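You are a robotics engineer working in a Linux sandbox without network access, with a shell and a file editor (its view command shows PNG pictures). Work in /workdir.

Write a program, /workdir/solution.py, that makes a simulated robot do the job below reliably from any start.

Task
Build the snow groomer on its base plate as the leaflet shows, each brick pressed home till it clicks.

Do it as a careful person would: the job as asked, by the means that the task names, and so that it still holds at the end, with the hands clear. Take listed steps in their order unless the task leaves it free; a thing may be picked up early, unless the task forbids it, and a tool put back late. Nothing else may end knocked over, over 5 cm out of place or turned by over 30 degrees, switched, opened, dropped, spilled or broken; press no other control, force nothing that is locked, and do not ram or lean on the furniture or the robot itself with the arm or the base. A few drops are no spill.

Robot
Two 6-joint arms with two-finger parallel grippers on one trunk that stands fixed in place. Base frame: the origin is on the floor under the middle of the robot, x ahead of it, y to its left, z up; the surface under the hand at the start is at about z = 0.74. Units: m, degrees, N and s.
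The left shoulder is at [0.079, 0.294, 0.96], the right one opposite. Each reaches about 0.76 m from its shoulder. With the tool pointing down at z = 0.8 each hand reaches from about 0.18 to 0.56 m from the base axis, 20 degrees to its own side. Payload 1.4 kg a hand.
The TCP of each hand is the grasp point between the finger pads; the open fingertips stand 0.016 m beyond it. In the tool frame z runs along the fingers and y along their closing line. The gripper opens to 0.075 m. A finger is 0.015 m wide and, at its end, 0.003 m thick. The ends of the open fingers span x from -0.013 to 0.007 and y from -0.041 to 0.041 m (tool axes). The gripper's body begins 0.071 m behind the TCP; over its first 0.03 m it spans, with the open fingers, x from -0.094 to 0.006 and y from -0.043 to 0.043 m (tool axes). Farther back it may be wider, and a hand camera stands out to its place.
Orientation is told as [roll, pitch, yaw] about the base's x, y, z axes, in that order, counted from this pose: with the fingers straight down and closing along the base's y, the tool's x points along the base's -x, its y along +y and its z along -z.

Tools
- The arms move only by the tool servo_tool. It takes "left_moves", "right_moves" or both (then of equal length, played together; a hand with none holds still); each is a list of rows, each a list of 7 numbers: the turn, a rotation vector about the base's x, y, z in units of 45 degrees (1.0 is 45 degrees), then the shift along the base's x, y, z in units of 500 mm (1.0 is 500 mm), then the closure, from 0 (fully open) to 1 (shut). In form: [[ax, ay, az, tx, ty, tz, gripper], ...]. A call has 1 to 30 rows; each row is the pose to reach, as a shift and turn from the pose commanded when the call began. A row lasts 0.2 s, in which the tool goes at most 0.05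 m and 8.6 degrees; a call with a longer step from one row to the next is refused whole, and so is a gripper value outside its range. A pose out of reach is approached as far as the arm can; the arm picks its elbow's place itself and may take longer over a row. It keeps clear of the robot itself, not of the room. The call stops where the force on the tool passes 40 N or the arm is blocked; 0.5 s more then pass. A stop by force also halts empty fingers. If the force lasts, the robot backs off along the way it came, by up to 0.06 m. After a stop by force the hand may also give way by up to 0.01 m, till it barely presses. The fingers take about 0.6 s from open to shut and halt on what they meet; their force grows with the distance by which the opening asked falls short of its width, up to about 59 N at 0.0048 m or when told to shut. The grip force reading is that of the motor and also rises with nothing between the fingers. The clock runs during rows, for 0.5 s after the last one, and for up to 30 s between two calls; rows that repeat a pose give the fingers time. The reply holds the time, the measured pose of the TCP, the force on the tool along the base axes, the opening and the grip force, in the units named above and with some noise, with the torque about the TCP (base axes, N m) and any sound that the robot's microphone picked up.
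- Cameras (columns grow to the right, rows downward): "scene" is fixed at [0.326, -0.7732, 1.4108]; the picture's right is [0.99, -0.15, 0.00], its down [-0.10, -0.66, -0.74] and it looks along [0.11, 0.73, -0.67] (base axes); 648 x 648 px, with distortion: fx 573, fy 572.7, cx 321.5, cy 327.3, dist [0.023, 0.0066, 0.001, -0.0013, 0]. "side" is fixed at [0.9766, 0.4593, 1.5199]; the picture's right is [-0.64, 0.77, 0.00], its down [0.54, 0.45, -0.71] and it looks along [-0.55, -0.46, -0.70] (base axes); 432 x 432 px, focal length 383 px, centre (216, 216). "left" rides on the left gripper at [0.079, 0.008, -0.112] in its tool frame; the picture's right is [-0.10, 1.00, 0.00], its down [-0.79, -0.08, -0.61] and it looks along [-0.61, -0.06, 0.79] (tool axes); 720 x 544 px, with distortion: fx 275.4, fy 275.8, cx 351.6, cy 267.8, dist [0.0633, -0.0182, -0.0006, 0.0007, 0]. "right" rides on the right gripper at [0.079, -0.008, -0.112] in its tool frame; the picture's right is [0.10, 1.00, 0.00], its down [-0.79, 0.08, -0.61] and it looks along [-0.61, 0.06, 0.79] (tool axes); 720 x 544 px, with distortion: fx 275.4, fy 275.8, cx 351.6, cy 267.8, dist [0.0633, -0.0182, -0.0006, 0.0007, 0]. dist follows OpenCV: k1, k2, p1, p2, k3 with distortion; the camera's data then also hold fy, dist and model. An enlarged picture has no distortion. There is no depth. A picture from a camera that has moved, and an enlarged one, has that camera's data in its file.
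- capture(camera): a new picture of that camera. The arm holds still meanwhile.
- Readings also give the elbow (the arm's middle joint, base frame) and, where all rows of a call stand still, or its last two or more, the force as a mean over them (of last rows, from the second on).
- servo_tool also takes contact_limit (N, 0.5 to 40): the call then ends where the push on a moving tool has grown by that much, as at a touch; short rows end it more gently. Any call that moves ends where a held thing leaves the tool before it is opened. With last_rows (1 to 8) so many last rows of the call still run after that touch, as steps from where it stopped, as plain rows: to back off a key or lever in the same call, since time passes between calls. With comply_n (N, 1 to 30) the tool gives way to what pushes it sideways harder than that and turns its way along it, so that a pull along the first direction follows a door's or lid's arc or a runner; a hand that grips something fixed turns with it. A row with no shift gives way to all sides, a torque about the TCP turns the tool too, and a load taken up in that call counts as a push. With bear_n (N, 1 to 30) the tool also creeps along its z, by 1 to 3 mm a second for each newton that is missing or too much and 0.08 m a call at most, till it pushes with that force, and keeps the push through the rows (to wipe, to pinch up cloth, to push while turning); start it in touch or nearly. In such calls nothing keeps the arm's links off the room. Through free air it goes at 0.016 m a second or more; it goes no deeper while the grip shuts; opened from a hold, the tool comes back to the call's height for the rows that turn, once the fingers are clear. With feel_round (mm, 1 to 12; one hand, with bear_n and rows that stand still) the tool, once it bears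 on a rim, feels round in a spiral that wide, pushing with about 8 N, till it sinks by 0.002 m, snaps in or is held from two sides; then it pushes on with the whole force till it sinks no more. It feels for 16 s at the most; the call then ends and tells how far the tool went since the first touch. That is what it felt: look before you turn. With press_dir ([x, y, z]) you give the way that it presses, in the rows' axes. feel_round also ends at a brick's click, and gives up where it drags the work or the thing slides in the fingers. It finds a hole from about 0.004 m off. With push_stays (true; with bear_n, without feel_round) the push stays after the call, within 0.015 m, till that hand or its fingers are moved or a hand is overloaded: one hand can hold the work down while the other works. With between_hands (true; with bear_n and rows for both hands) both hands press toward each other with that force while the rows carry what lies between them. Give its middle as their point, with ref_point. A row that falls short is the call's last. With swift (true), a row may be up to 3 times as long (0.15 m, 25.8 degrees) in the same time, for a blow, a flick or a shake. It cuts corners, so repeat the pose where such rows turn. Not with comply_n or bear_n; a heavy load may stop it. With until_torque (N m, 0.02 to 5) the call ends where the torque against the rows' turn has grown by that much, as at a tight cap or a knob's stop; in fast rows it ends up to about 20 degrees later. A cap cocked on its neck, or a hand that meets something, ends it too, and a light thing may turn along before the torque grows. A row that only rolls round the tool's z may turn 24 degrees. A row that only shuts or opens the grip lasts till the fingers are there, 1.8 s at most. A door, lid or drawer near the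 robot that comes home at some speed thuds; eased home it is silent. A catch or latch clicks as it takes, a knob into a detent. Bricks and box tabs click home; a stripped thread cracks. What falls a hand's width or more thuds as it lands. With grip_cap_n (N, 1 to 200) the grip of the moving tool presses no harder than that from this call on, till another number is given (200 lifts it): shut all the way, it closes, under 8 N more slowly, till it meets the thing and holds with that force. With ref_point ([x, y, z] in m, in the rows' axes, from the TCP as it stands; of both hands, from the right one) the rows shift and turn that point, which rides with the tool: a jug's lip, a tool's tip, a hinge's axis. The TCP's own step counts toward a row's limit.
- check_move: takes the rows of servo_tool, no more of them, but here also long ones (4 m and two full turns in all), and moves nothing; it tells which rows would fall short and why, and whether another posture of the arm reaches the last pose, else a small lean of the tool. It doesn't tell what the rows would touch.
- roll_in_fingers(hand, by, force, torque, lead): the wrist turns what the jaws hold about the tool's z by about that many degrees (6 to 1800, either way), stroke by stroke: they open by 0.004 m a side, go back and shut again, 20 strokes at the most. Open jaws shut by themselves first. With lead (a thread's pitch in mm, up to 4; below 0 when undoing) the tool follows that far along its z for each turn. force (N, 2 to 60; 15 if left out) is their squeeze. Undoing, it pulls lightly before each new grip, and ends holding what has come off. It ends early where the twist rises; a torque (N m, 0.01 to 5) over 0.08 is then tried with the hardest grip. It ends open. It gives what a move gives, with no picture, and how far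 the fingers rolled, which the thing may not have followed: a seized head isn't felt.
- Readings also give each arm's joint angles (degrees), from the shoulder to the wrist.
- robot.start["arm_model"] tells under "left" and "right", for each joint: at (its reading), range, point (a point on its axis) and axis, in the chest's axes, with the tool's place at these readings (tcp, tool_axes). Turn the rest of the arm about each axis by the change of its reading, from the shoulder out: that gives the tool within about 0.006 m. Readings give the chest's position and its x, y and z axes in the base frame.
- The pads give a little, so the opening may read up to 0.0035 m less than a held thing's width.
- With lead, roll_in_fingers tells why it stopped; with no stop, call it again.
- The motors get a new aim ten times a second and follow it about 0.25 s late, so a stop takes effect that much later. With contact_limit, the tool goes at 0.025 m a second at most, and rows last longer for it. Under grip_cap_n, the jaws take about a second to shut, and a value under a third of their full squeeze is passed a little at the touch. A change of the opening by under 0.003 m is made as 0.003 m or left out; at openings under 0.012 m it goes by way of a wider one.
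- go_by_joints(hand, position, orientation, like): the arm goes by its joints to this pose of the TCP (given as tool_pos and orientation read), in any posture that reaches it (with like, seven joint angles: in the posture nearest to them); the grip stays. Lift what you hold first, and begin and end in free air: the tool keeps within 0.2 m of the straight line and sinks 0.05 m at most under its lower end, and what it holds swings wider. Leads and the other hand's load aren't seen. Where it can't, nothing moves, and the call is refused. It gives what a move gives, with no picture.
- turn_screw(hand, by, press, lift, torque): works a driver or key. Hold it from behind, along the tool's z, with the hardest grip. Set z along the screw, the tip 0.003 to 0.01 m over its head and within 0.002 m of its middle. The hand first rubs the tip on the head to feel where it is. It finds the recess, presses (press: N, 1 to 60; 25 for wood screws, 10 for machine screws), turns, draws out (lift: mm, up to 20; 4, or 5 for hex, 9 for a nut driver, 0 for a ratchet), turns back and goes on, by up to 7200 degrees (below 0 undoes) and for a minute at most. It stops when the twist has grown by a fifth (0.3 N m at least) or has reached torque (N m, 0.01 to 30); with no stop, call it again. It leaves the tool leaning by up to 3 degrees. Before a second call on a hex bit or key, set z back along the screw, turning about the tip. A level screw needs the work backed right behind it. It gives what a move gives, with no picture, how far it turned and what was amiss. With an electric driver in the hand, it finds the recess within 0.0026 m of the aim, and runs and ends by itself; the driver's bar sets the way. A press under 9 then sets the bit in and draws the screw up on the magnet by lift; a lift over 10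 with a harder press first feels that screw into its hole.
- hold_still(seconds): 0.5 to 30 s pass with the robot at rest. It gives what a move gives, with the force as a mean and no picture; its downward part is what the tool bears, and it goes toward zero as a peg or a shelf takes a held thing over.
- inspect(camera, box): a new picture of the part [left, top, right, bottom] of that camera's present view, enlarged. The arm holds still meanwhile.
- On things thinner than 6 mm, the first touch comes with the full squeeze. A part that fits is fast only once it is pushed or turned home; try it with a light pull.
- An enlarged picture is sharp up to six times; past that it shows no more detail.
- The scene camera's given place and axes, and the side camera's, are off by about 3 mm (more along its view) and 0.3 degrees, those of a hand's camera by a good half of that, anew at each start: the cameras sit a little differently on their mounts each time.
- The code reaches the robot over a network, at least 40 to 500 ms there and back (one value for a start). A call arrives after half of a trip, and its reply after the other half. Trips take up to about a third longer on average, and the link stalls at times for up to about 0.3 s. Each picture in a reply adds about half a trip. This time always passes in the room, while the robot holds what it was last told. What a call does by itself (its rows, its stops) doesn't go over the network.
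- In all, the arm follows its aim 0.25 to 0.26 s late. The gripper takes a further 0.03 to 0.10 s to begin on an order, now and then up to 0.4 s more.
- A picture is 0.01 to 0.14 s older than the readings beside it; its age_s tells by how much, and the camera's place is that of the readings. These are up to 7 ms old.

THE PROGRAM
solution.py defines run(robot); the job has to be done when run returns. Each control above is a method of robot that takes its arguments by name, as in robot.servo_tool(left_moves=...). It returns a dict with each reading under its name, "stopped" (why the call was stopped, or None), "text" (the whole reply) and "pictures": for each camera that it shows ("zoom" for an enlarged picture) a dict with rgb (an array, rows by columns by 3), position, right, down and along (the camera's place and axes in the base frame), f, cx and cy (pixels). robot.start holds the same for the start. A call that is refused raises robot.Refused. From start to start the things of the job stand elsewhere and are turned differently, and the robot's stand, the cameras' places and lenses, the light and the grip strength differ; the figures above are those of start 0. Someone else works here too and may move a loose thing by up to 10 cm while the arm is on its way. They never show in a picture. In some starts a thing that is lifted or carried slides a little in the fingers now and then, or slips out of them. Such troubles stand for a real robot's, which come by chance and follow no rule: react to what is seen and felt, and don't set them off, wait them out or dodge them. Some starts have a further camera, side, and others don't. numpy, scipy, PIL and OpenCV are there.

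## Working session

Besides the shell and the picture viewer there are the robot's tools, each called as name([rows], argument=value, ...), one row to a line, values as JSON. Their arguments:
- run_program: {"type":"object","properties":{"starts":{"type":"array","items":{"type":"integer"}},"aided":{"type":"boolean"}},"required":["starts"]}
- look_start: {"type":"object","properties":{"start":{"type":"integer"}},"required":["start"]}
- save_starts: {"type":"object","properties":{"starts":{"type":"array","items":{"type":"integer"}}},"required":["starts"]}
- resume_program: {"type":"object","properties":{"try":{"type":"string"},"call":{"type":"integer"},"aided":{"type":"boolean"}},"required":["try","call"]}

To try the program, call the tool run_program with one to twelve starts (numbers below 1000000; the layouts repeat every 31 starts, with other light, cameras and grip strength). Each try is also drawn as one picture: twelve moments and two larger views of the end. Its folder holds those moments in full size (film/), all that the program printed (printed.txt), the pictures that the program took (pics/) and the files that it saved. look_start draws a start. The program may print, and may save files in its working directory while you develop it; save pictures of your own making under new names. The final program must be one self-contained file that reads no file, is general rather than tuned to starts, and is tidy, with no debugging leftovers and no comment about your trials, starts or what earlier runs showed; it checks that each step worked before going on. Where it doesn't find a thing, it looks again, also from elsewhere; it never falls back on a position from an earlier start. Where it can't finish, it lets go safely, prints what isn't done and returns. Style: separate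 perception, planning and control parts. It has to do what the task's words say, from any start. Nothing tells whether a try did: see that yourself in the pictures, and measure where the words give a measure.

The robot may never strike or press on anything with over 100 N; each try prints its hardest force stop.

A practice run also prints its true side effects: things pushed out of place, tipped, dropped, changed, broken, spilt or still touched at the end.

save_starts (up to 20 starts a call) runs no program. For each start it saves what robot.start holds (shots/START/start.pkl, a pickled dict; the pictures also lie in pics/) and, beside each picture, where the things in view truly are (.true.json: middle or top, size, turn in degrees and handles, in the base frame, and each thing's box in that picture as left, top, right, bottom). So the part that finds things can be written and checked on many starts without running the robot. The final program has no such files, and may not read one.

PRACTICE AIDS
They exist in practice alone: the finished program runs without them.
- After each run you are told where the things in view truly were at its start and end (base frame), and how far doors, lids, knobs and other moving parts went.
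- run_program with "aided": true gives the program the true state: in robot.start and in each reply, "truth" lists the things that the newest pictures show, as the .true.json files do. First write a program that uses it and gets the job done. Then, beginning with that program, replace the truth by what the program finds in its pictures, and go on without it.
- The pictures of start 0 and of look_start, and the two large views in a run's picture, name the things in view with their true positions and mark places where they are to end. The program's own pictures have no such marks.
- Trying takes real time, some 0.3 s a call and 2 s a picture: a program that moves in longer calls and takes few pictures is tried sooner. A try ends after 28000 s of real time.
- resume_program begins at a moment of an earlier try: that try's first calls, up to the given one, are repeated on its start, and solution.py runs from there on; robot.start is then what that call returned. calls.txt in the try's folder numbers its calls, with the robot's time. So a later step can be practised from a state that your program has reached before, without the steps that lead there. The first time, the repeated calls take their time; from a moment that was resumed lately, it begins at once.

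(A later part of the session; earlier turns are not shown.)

```bash
cd /workdir; ls; ls src dev data | head -100; wc -l src/*.py
```

```text
__pycache__
bak
data
dev
exp
pics
runs
shots
solution.py
src
start0
view
data:
fits_019_start62.pkl
fits_019_start63.pkl
fits_019_start64.pkl
fits_019_start65.pkl
fits_019_start67.pkl
fits_025_start101.pkl
fits_025_start104.pkl
fits_025_start105.pkl
fits_025_start107.pkl
fits_025_start109.pkl
fits_025_start116.pkl

dev:
build.sh
calfit.py
capture.py
collect.py
far.py
fits.py
hyst.py
lag.py
landings.py
layouts.py
load.py
logs.py
mosaic.py
moves.py
pics.py
plot.py
rect.py
replay.py
seated.py
sheet.py
show.sh
stats.py
sub.py
test_plan.py
test_survey.py
tools.py
trace.py
x_feel.py
x_search.py
x_var.py

src:
a_geometry.py
b_bricks.py
c_vision.py
d_survey.py
e_calib.py
f_plan.py
g_grasps.py
h_arm.py
i_work.py
j_job.py
   172 src/a_geometry.py
   146 src/b_bricks.py
   257 src/c_vision.py
   310 src/d_survey.py
   142 src/e_calib.py
   197 src/f_plan.py
   460 src/g_grasps.py
   173 src/h_arm.py
   419 src/i_work.py
   242 src/j_job.py
  2518 total
# Notes
## Leaflet (same 15 bricks in all 31 layouts). Plate 12 (u) x 8 (v), pitch 16 mm, brick 19.2 high, plates 6.4, studs ~4.2
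step2: grey 2x4 u0-1 v2-5 L0; yellow slope 2x4 u10-11 v2-5 L0 (studs u=10, slopes to +u)
step3: black slope 2x2 u7-8 v1-2 and v5-6 L0 (studs u=7)
step4: black 2x4 u3-6 v1-2 and v5-6 L0
step5: yellow 1x2 u7 v1-2, v5-6 L1; red 2x6 u5-6 v1-6 L1
step6: red 2x6 u3-4 v1-6 L1
step7: white 2x4 u5-6 v2-5 L2
step8: red plate 2x4 u5-6 v2-5 L3; red slope 2x4 u3-4 v2-5 L2 (studs u=4, slopes to -u)
step9: grey round 1x1 u4 v2 L3; orange round 2x2 u5-6 v3-4 L3+1/3
shots/N/ hold start.pkl + truth for layouts 0..30
```

```bash
cd /workdir; cat src/a_geometry.py src/b_bricks.py
```

```text
"""Builds the snow groomer of the leaflet on its base plate."""
import functools
import itertools
from dataclasses import dataclass, field, replace

import cv2
import numpy as np
from scipy.optimize import least_squares, linear_sum_assignment
from scipy.spatial import ConvexHull
from scipy.spatial.transform import Rotation

# ======================================================================================
# Geometry
# ======================================================================================

UP = np.array([0.0, 0.0, 1.0])
NO_POINTS = np.zeros((0, 3))
TOOL_DOWN = np.diag([-1.0, 1.0, -1.0])


def unit(v):
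    return v / np.maximum(np.linalg.norm(v, axis=-1, keepdims=True), 1e-12)


def outward(azimuth):
    return np.stack([np.cos(azimuth), np.sin(azimuth), 0 * azimuth], -1)


def wrap(angle, period=2 * np.pi):
    return (angle + period / 2) % period - period / 2


def frame(position=(0, 0, 0), rotation=None):
    pose = np.eye(4)
    pose[:3, 3] = position
    if rotation is not None:
        pose[:3, :3] = rotation
    return pose


def turn(vector):
    return cv2.Rodrigues(np.asarray(vector, float))[0]


def rotvec(rotation):
    return Rotation.from_matrix(rotation[:3, :3]).as_rotvec()


def twist(v):
    """The pose with shift v[:3] and rotation vector v[3:6]."""
    return frame(v[:3], turn(v[3:6]))


def twists(rows):
    poses = np.tile(np.eye(4), (len(rows), 1, 1))
    poses[:, :3, :3], poses[:, :3, 3] = Rotation.from_rotvec(rows[:, 3:]).as_matrix(), rows[:, :3]
    return poses


def untwist(pose):
    return np.r_[pose[:3, 3], rotvec(pose)]


def upright(x, y, z, yaw):
    return frame((x, y, z), turn(UP * yaw))


def yaw_of(pose):
    return np.arctan2(pose[1, 0] - pose[0, 1], pose[0, 0] + pose[1, 1])


def tilt_of(pose):
    return np.arccos(np.clip(pose[2, 2], -1, 1))


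def inv(pose):
    return frame(-pose[:3, :3].T @ pose[:3, 3], pose[:3, :3].T)


def apply(pose, points):
    return np.asarray(points) @ pose[:3, :3].T + pose[:3, 3]


def shifted(pose, shift):
    """One pose or a stack of them, moved along the base's axes."""
    moved = np.array(pose, float)
    moved[..., :3, 3] += shift
    return moved


def raised(pose, height):
    return shifted(pose, UP * height)


def displacement(a, b):
    """The shift and the turn, in the base's axes, that take the first pose to the second."""
    return np.r_[(b - a)[:3, 3], rotvec(b[:3, :3] @ a[:3, :3].T)]


def displaced(pose, by):
    return frame(pose[:3, 3] + by[:3], turn(by[3:]) @ pose[:3, :3])


def between(a, b, share):
    return displaced(a, share * displacement(a, b))


def tool_rotation(heading, tilt):
    """The fingers close across the heading and point along it by the tilt; the camera is behind them."""
    return turn(UP * heading) @ turn([0, -tilt, 0]) @ TOOL_DOWN


def gap(a, b):
    """Distance and angle between two poses."""
    return np.linalg.norm(displacement(a, b).reshape(2, 3), axis=1)


class Kinematics:
    """One arm's joints, from the arm model in the start readings. Angles are in radians."""

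    def __init__(self, model, chest):
        used = [i for i, axis in enumerate(model["axis"]) if np.any(axis)]
        self.used = used
        self.at = np.radians(model["at"])[used]
        self.low, self.high = np.radians(model["range"])[used].T
        self.points = np.array(model["point"])[used] + chest
        self.axes = unit(np.array(model["axis"], float)[used])
        left, _, right = np.linalg.svd(np.array(model["tool_axes"]).T)
        self.tool = frame(np.array(model["tcp"]) + chest, left @ right)
        base, shoulder, elbow, wrist, roll = self.points[:5]
        self.base = base[:2]
        self.shoulder = np.array([np.linalg.norm(shoulder[:2] - base[:2]), shoulder[2]])
        self.upper, self.fore = np.linalg.norm(elbow - shoulder), np.linalg.norm(wrist - elbow)
        centre = roll + self.axes[4] * ((wrist - roll) @ self.axes[4])
        self.drop = np.linalg.norm(centre - wrist)
        self.centre = apply(inv(self.tool), centre)
        self.signs = np.array([self.axes[0, 2], 1, 1, 1,
                               np.sign(self.axes[4, :2] @ (shoulder - base)[:2]),
                               np.sign(self.axes[5] @ self.tool[:3, 2])])
        self.zero = np.zeros(6)
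        self.zero = self.at - self.inverse(self.tool)

    def forward(self, q):
        pose = np.eye(4)
        for point, axis, angle in zip(self.points, self.axes, q - self.at):
            rotation = turn(axis * angle)
            pose = pose @ frame(point - rotation @ point, rotation)
        return pose @ self.tool

    def torques(self, q, wrench):
        """The joint torques with which the tool exerts this force and this torque about the TCP."""
        pose = self.forward(q)
        return np.array([displacement(pose, self.forward(q + step)) for step in 1e-5 * np.eye(6)]) @ wrench / 1e-5

    def inverse(self, pose):
        """Joint angles (elbow up) for one pose or a stack of them; NaN where out of reach."""
        x, z = pose[..., :3, 0], pose[..., :3, 2]
        centre = pose[..., :3, :3] @ self.centre + pose[..., :3, 3]
        out = centre[..., :2] - self.base
        azimuth = np.arctan2(out[..., 1], out[..., 0])
        radial = outward(azimuth)
        normal = np.cross(UP, radial)
        pitch = np.arctan2((z * radial).sum(-1), z[..., 2]) % (2 * np.pi)
        roll = np.arcsin(np.clip((z * normal).sum(-1), -1, 1))
        back = unit(np.cross(normal, z))
        spin = np.arctan2((np.cross(back, x) * z).sum(-1), (back * x).sum(-1))
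        r = np.linalg.norm(out, axis=-1) - self.drop * np.sin(pitch) - self.shoulder[0]
        h = centre[..., 2] - self.drop * np.cos(pitch) - self.shoulder[1]
        cosine = (r * r + h * h - self.upper ** 2 - self.fore ** 2) / (2 * self.upper * self.fore)
        bend = np.arccos(np.where(abs(cosine) <= 1, cosine, np.nan))
        lean = np.arctan2(r, h) - np.arctan2(self.fore * np.sin(bend), self.upper + self.fore * np.cos(bend))
        return np.stack([azimuth, lean, bend, pitch - lean - bend, roll, spin], -1) * self.signs + self.zero


# ======================================================================================
# The bricks, the leaflet and the hand
# ======================================================================================

PITCH, BRICK, THIN = 0.016, 0.0192, 0.0064
STUD_HEIGHT, STUD_RADIUS, STUD_BORE = 0.0042, 0.00463, 0.00292
PLAY = 0.00025      # a side stands this far inside its grid line, and its lower edge as far up
LIP = 0.0069        # height of the low side of a slope


def hull_planes(points):
    return ConvexHull(points).equations


def line_samples(a, b, step):
    count = max(2, int(np.linalg.norm(b - a) / step))
    share = (np.arange(count)[:, None] + 0.5) / count
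    return a + share * (b - a), np.tile(unit(b - a), (count, 1))


def ring_samples(centres, radius, count):
    a = 2 * np.pi * (np.arange(count) + 0.5) / count
    ring, along = np.c_[np.cos(a), np.sin(a), 0 * a], np.c_[-np.sin(a), np.cos(a), 0 * a]
    return (np.asarray(centres)[:, None] + radius * ring).reshape(-1, 3), np.tile(along, (len(centres), 1))


class Shape:
    """A kind of brick. Its origin is the middle of its underside; a slope falls toward +x."""

    def __init__(self, name, colour, nx, ny, height=BRICK, form="box"):
        self.name, self.colour, self.height, self.form = name, colour, height, form
        self.half = np.array([nx, ny]) * PITCH / 2 - PLAY
        self.radius = self.half[0] if form == "round" else np.linalg.norm(self.half)
        self.period = 2 * np.pi if form == "slope" else np.pi / 2 if nx == ny else np.pi
        if form == "round" and nx == 1:
            self.period = np.pi / 6
        self.turns = np.array([upright(0, 0, 0, a) for a in np.arange(0, 2 * np.pi - 0.01, self.period)])
        self.studs = np.array([[(i - (nx - 1) / 2) * PITCH, (j - (ny - 1) / 2) * PITCH, height]
                               for i in range(1 if form == "slope" else nx) for j in range(ny)])
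        hx, hy = self.half
        if form == "round":
            self.corners = ring_samples([[0, 0, PLAY], [0, 0, height]], hx, 24)[0]
            body = [ring_samples([[0, 0, z]], hx, 16 * nx + 12) for z in (PLAY, height)]
        else:
            section = [(-hx, PLAY), (hx, PLAY), (hx, height), (-hx, height)]
            if form == "slope":
                section[2:3] = [(hx, LIP), (0, height)]
            ends = np.array([[[x, y, z] for x, z in section] for y in (-hy, hy)])
            self.corners = ends.reshape(-1, 3)
            edges = list(zip(*ends)) + [(end[i - 1], end[i]) for end in ends for i in range(len(end))]
            body = [line_samples(a, b, 0.002) for a, b in edges]
        self.planes = hull_planes(self.corners)
        tops = self.studs + UP * STUD_HEIGHT
        rings = [ring_samples(tops, STUD_RADIUS, 12), ring_samples(tops, STUD_BORE, 12),
                 ring_samples(self.studs, STUD_RADIUS, 12)]
        self.points = np.vstack([p for p, _ in body + rings])
        self.tangents = np.vstack([t for _, t in body + rings])
        self.on_body = np.arange(len(self.points)) < sum(len(p) for p, _ in body)
        self.outline = np.vstack([self.corners, ring_samples(tops, STUD_RADIUS, 8)[0]])

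    def __repr__(self):
        return self.name


BASE_PLATE = Shape("base plate", "blue", 12, 8, THIN)
GREY_2X4 = Shape("grey 2x4 brick", "grey", 2, 4)
BLACK_2X4 = Shape("black 2x4 brick", "black", 2, 4)
WHITE_2X4 = Shape("white 2x4 brick", "white", 2, 4)
RED_2X6 = Shape("red 2x6 brick", "red", 2, 6)
RED_PLATE = Shape("red 2x4 plate", "red", 2, 4, THIN)
YELLOW_1X2 = Shape("yellow 1x2 brick", "yellow", 1, 2)
YELLOW_SLOPE = Shape("yellow 2x4 slope", "yellow", 2, 4, form="slope")
RED_SLOPE = Shape("red 2x4 slope", "red", 2, 4, form="slope")
BLACK_SLOPE = Shape("black 2x2 slope", "black", 2, 2, form="slope")
GREY_ROUND = Shape("grey round brick", "grey", 1, 1, form="round")
ORANGE_ROUND = Shape("orange round brick", "orange", 2, 2, form="round")


@dataclass(eq=False)
class Seat:
    """Where the leaflet puts a brick: its middle in studs from the plate's corner stud."""
    step: int
    shape: Shape
    u: float
    v: float
    level: float
    turned: float = 0

    @property
    def pose(self):
        return upright((self.u - 5.5) * PITCH, (self.v - 3.5) * PITCH, THIN + self.level * BRICK,
                       np.radians(self.turned))


LEAFLET = [
    Seat(2, GREY_2X4, 0.5, 3.5, 0), Seat(2, YELLOW_SLOPE, 10.5, 3.5, 0),
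    Seat(3, BLACK_SLOPE, 7.5, 1.5, 0), Seat(3, BLACK_SLOPE, 7.5, 5.5, 0),
    Seat(4, BLACK_2X4, 4.5, 1.5, 0, 90), Seat(4, BLACK_2X4, 4.5, 5.5, 0, 90),
    Seat(5, YELLOW_1X2, 7, 1.5, 1), Seat(5, YELLOW_1X2, 7, 5.5, 1), Seat(5, RED_2X6, 5.5, 3.5, 1),
    Seat(6, RED_2X6, 3.5, 3.5, 1),
    Seat(7, WHITE_2X4, 5.5, 3.5, 2),
    Seat(8, RED_PLATE, 5.5, 3.5, 3), Seat(8, RED_SLOPE, 3.5, 3.5, 2, 180),
    Seat(9, GREY_ROUND, 4, 2, 3), Seat(9, ORANGE_ROUND, 5.5, 3.5, 3 + THIN / BRICK),
]

TABLE = 0.74        # about; the true height is measured
OPEN = 0.075
TIP = 0.016         # the fingertips' place along the tool's z
FINGER_POINT = np.array([0.0071, 0.0, 0.0138])       # between the fingers' corners that stand out in their camera
# Sections of a finger, from its tip up: z, least x, greatest x, thickness (tool frame).
FINGER = np.array([[TIP, -0.0055, 0.007, 0.0025], [-0.012, -0.030, 0.007, 0.0067],
                   [-0.033, -0.052, 0.008, 0.016], [-0.060, -0.097, 0.009, 0.028]])


def box_points(low, high, step=1.0):
    axes = [np.linspace(a, b, int((b - a) / step) + 2) for a, b in zip(low, high)]
    return np.array(list(itertools.product(*axes)))


# The gripper's body, the wrist motor, the camera's arm and the camera (tool frame).
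HAND = np.vstack([box_points((-0.097, -0.055, -0.1), (0.009, 0.055, -0.06), 0.041),
                  box_points((-0.135, -0.03, -0.2), (-0.07, 0.03, -0.14)),
                  box_points((0.0, -0.008, -0.131), (0.075, 0.008, -0.13), 0.02),
                  apply(frame((0.086, 0, -0.122), turn([0, -0.66, 0])),
                        box_points((-0.011, -0.019, -0.011), (0.011, 0.019, 0.011), 0.02))])


def hand_blocks(opening, grown):
    """Corner points of the convex pieces of the hand that its own camera sees."""
    fingers = [np.array([[x, side * (opening / 2 + y), z + grown] for z, x0, x1, thick in FINGER[i:i + 2]
                         for x in (x0 - grown, x1 + grown) for y in (-grown / 2, thick + grown)])
               for side in (-1, 1) for i in range(len(FINGER) - 1)]
    return fingers + [box_points((-0.097, -0.06, -0.12), (0.009 + grown, 0.06, -0.06 + grown))]


@functools.lru_cache(None)
def hand_points(narrowest, widest):
    """Points on the hand while the fingers move between two openings."""
    points = []
    for z in TIP - np.array([0, 3, 6, 10, 14, 19, 25, 32, 40, 50, 62]) / 1000:
        x0, x1, thick = (np.interp(-z, -FINGER[:, 0], FINGER[:, i]) for i in (1, 2, 3))
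        points += [[x, side * y, z] for x in np.linspace(x0, x1, 3 + int((x1 - x0) / 0.02))
                   for y in (narrowest / 2, widest / 2 + thick) for side in (-1, 1)]
    return np.vstack([points, HAND])
```

```bash
cd /workdir; cat src/c_vision.py
```

```text
# ======================================================================================
# Perception: fitting known shapes to pictures
# ======================================================================================

def camera_pose(picture):
    left, _, right = np.linalg.svd(np.c_[picture["right"], picture["down"], picture["along"]])
    return frame(picture["position"], left @ right)


class View:
    """An undistorted picture. `pose` is the camera's place in the frame that things are given in."""

    def __init__(self, picture):
        self.rgb = np.asarray(picture["rgb"], np.uint8)
        self.f = np.array([picture["f"], picture.get("fy", picture["f"])], float)
        self.c = np.array([picture["cx"], picture["cy"]], float)
        self.size = np.array(self.rgb.shape[1::-1])
        self.valid = np.ones(self.rgb.shape[:2], np.uint8)
        if np.any(picture.get("dist", 0)):
            matrix = np.array([[self.f[0], 0, self.c[0]], [0, self.f[1], self.c[1]], [0, 0, 1]])
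            maps = cv2.initUndistortRectifyMap(matrix, np.array(picture["dist"], float), None, matrix,
                                               tuple(self.size), cv2.CV_32FC1)
            self.rgb = cv2.remap(self.rgb, *maps, cv2.INTER_CUBIC, borderMode=cv2.BORDER_REPLICATE)
            self.valid = cv2.remap(self.valid, *maps, cv2.INTER_NEAREST)
        self.pose = self.told = camera_pose(picture)
        self.smooth = cv2.GaussianBlur(self.rgb.astype(np.float32) + 12, (0, 0), 0.8)
        self.log = cv2.GaussianBlur(np.log(self.rgb.astype(np.float32) + 12), (0, 0), 0.8)
        self.blockers = []      # convex things that ride with the camera, as planes in its frame
        self.hand_mask = np.zeros(self.valid.shape, bool)
        self.leeway = np.array([0.03, 0.03, 0.01, 0.02, 0.02, 0.2])     # how far off things may seem in it
        self._fields = {}

    @property
    def eye(self):
        return self.pose[:3, 3]

    def pixels(self, local):
        return local[..., :2] / np.maximum(local[..., 2:], 1e-3) * self.f + self.c

    def project(self, points):
        return self.pixels(apply(inv(self.pose), points))

    def onto_level(self, pixels, z):
        rays = np.concatenate([(pixels - self.c) / self.f, np.ones_like(pixels[..., :1])], -1) @ self.pose[:3, :3].T
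        return self.eye + rays * (z - self.eye[2]) / np.minimum(rays[..., 2:], -1e-6)

    def inside(self, pixels, border=3):
        return ((pixels >= border) & (pixels < self.size - 1 - border)).all(-1)

    def at(self, image, pixels):
        column, row = np.moveaxis(np.clip(pixels + 0.5, 0, self.size - 1).astype(int), -1, 0)
        return image[row, column]

    def scale(self, point):
        """Pixels to a metre at that point."""
        return self.f[0] / max(apply(inv(self.pose), point)[2], 0.03)

    def edge_field(self, blur):
        """Edge directions as doubled-angle vectors of length up to 1, whatever the contrast."""
        blur = 2 ** (round(2 * np.log2(max(blur, 0.5))) / 2)
        if not self._fields:
            gx, gy = cv2.Sobel(self.log, -1, 1, 0) / 8, cv2.Sobel(self.log, -1, 0, 1) / 8
            power = (gx * gx + gy * gy).sum(2)
            weight = 1 / (power + 0.015 ** 2 + 3 * np.median(power))
            self._fields[0] = np.dstack([(gx * gx - gy * gy).sum(2) * weight, 2 * (gx * gy).sum(2) * weight])
        if blur not in self._fields:
            doubled = cv2.GaussianBlur(self._fields[0], (0, 0), blur) * max(1, blur / 1.5) ** 0.7
            doubled[[0, -1]] = doubled[:, [0, -1]] = 0
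            self._fields[blur] = doubled
        return self._fields[blur]


def behind_planes(planes, points, eye):
    """Which points a convex body hides from the eye."""
    height = points @ planes[:, :3].T + planes[:, 3] + 0.00005
    rate = (eye - points) @ planes[:, :3].T
    rate[abs(rate) < 1e-9] = 1e-9
    reach = -height / rate
    enter = np.where(rate < 0, reach, 0).max(1).clip(0)
    return enter < np.where(rate > 0, reach, 1).min(1).clip(None, 1)


def behind_studs(studs, points, eye):
    """Which points the studs on one top face hide from the eye."""
    hidden = np.zeros(len(points), bool)
    ray = eye - points
    rise = np.where(abs(ray[:, 2]) < 1e-9, 1e-9, ray[:, 2])
    ends = np.sort((studs[0, 2] + np.array([0, STUD_HEIGHT - 0.0001]) - points[:, 2:]) / rise[:, None]).clip(0, 1)
    low = np.flatnonzero(ends[:, 1] > ends[:, 0])
    flat, offset = ray[low, None, :2], studs[None, :, :2] - points[low, None, :2]
    share = ((offset * flat).sum(2) / ((flat * flat).sum(2) + 1e-12)).clip(ends[low, :1], ends[low, 1:])
    hidden[low] = (((offset - share[..., None] * flat) ** 2).sum(2) < (STUD_RADIUS - 0.0002) ** 2).any(1)
    return hidden


def hidden_by(view, points, others):
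    """Which points lie behind the other things, given as (shape, pose), or behind the hand."""
    hidden = np.zeros(len(points), bool)
    for shape, pose in others:
        local, eye = apply(inv(pose), points), apply(inv(pose), view.eye)
        hidden |= behind_planes(shape.planes, local, eye) | behind_studs(shape.studs, local, eye)
    local = apply(inv(view.pose), points)
    for planes in view.blockers:
        hidden |= behind_planes(planes, local, np.zeros(3))
    return hidden


class Edges:
    """The edge points of a rigid group of shapes that show in a view when it stands near `pose`."""

    def __init__(self, view, parts, pose, others=(), border=3):
        points, tangents, on_body, owner = [], [], [], []
        for index, (shape, place) in enumerate(parts):
            p, t, b = shape.points, shape.tangents, shape.on_body
            if shape.form == "round":
                eye = apply(inv(pose @ place), view.eye)
                side = unit(np.cross(UP, eye)) * shape.radius * 1.01
                for foot in (side, -side):
                    more, along = line_samples(foot, foot + UP * shape.height, 0.0015)
                    p, t, b = np.r_[p, more], np.r_[t, along], np.r_[b, np.ones(len(more), bool)]
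            points.append(apply(place, p))
            tangents.append(t @ place[:3, :3].T)
            on_body.append(b)
            owner.append(np.full(len(p), index))
        points, tangents, on_body, owner = map(np.concatenate, (points, tangents, on_body, owner))
        world = apply(pose, points)
        seen = view.inside(view.project(world), border)
        seen[seen] = ~hidden_by(view, world[seen], [(s, pose @ p) for s, p in parts] + list(others))
        self.view = view
        self.points, self.tangents, self.on_body, self.owner = points[seen], tangents[seen], on_body[seen], owner[seen]

    def __len__(self):
        return len(self.points)

    def _project(self, poses, pick=slice(None)):
        """Pixels and unit normals of the points, and the points in the camera's frame."""
        to_camera = inv(self.view.pose) @ poses
        rotation = np.swapaxes(to_camera[..., :3, :3], -1, -2)
        local = self.points[pick] @ rotation + to_camera[..., None, :3, 3]
        along = self.tangents[pick] @ rotation
        along = unit(along[..., :2] * local[..., 2:] - local[..., :2] * along[..., 2:])
        return self.view.pixels(local), along[..., ::-1] * [-1, 1], local

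    def agreement(self, poses, blur=1.0, pick=slice(None)):
        """For each point, how well the picture's edge direction agrees with it (-1 to 1)."""
        pixels, normal, _ = self._project(poses, pick)
        doubled = self.view.at(self.view.edge_field(blur), pixels)
        nx, ny = normal[..., 0], normal[..., 1]
        return doubled[..., 0] * (nx * nx - ny * ny) + doubled[..., 1] * 2 * nx * ny

    def score(self, poses, blur=1.0, most=None):
        """Mean agreement for one pose or a stack; outlines and studs count alike."""
        poses = np.asarray(poses)
        if poses.ndim == 3 and len(poses) > 1000:
            return np.concatenate([self.score(poses[i:i + 1000], blur, most) for i in range(0, len(poses), 1000)])
        total = np.zeros(poses.shape[:-2])
        for group in (np.flatnonzero(self.on_body), np.flatnonzero(~self.on_body)):
            if most and len(group) > most // 2:
                group = np.random.default_rng(0).choice(group, most // 2, replace=False)
            if len(group):
                total = total + self.agreement(poses, blur, group).sum(-1) / max(len(group), 12) / 2
        return total

    def slopes(self, pose):
        """How far each edge moves across itself in the picture by a twist of the pose."""
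        _, normal, local = self._project(pose)
        flat = normal * self.view.f / local[:, 2:]
        by_shift = np.c_[flat, -(flat * local[:, :2]).sum(1) / local[:, 2]] @ (inv(self.view.pose) @ pose)[:3, :3]
        return np.c_[by_shift, np.cross(self.points, by_shift)]

    def equations(self, pose, reach):
        """The slopes, the offsets to the strongest edges within `reach` pixels, and their weights."""
        pixels, normal, _ = self._project(pose)
        steps = np.arange(-reach - 1, reach + 1.01, 0.5)
        probe = (pixels[:, None] + normal[:, None] * steps[:, None]).astype(np.float32)
        profile = cv2.remap(self.view.smooth, probe[..., 0], probe[..., 1], cv2.INTER_CUBIC,
                            borderMode=cv2.BORDER_REPLICATE)
        slope = np.linalg.norm((profile[:, 2:] - profile[:, :-2]) / profile.mean(1, keepdims=True), axis=2)
        middle = slope[:, 1:-1]
        peaks = (middle >= slope[:, :-2]) & (middle > slope[:, 2:])
        merit = peaks * np.sqrt(middle) * np.exp(-0.5 * (steps[2:-2] / reach) ** 2)
        best, rows = merit.argmax(1), np.arange(len(self))
        a, b, c = slope[rows, best], slope[rows, best + 1], slope[rows, best + 2]
        offset = steps[2:-2][best] + (0.25 * (a - c) / np.minimum(a - 2 * b + c, -1e-9)).clip(-0.25, 0.25)
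        weight = peaks[rows, best] * b * b / (b * b + 0.04 ** 2)
        return self.slopes(pose), offset, weight

    def climb(self, pose, leeway, size):
        """Moves the pose uphill on the blurred score, which reaches about `size` pixels, past the nearest edges."""
        slopes, random = self.slopes(pose), np.random.default_rng(0)
        spread = np.linalg.cholesky(np.linalg.inv(slopes.T @ slopes / len(self) / size ** 2 + np.diag(1 / np.square(leeway))))
        moved = np.zeros(6)
        for share in (1, 1, 1, 0.7, 0.7, 0.5, 0.5, 0.35):
            steps = random.normal(size=(50, 6)) @ spread.T * share * 0.45
            tries = moved + np.r_[steps, -steps]
            merit = self.score(pose @ twists(tries), 0.7 * size * share, most=400) - 0.004 * ((tries / leeway) ** 2).sum(1)
            moved = tries[np.argsort(-merit)[:10]].mean(0)
        return pose @ twist(moved)


def refine(views, parts, pose, leeway, others=(), reaches=(4, 3, 2, 1.5, 1.5), prior=None):
    """Moves the pose till the edges fit; `leeway` holds six standard deviations in its own axes."""
    prior, stiffness = pose if prior is None else prior, np.diag(1 / np.square(leeway))
    edges = [e for e in (Edges(view, parts, pose, others) for view in views) if len(e) > 5]
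    for reach in reaches if edges else ():
        slopes, offset, weight = map(np.concatenate, zip(*(e.equations(pose, reach) for e in edges)))
        pull, step = stiffness @ untwist(inv(pose) @ prior), np.zeros(6)
        for width in (reach, reach / 2, reach / 3):
            weighted = slopes.T * (weight / (1 + ((offset - slopes @ step) / width) ** 2) ** 2)
            step = np.linalg.solve(weighted @ slopes + stiffness, weighted @ offset + pull)
        pose = pose @ twist(step)
    return pose


def match(view, parts, pose, others=()):
    edges = Edges(view, parts, pose, others)
    return float(edges.score(pose)) if len(edges) else 0.0


def pose_grid(pose, spans, steps):
    """All poses within the spans (three shifts, three turns, own axes) round a pose."""
    axes = [np.arange(-int(span / step + 0.5), int(span / step + 0.5) + 1) * step if span else [0.0]
            for span, step in zip(spans, steps)]
    return pose @ twists(np.stack(np.meshgrid(*axes, indexing="ij"), -1).reshape(-1, 6))


def search(view, parts, pose, spans, leeway, others=(), step=0.0015, tries=4):
    """The best-fitting pose within the spans round a guess, and its score."""
    edges = Edges(view, parts, pose, others)
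    if len(edges) < 10:
        return pose, 0.0
    extent = max(np.sqrt(edges.points.var(0).sum()) * 1.2, 0.008)
    grid = pose_grid(pose, spans, [step] * 3 + [step / extent] * 3)
    blur = 0.55 * step * view.scale(pose[:3, 3])
    scores = edges.score(grid, blur, most=300)
    found = []
    for _ in range(tries):
        best = grid[scores.argmax()]
        start = edges.climb(best, leeway, max(2.0, 2 * blur))
        fitted = refine([view], parts, start, leeway, others, (max(2.5, blur), 2.5, 2, 1.5, 1.5), best)
        found.append((fitted, match(view, parts, fitted, others)))
        apart = np.linalg.norm(grid[:, :3, 3] - best[:3, 3], axis=1) + extent * np.linalg.norm(
            grid[:, :3, :3] - best[:3, :3], axis=(1, 2)) / np.sqrt(2)
        scores[apart < 2.5 * step] = -np.inf
        if not np.isfinite(scores.max()):
            break
    return max(found, key=lambda f: f[1])


def alone(shape):
    return [(shape, np.eye(4))]


FREE = np.array([0.01, 0.01, 0.01, 0.1, 0.1, 0.1])
ON_TABLE = np.array([0.01, 0.01, 0.002, 0.005, 0.005, 0.2])
```

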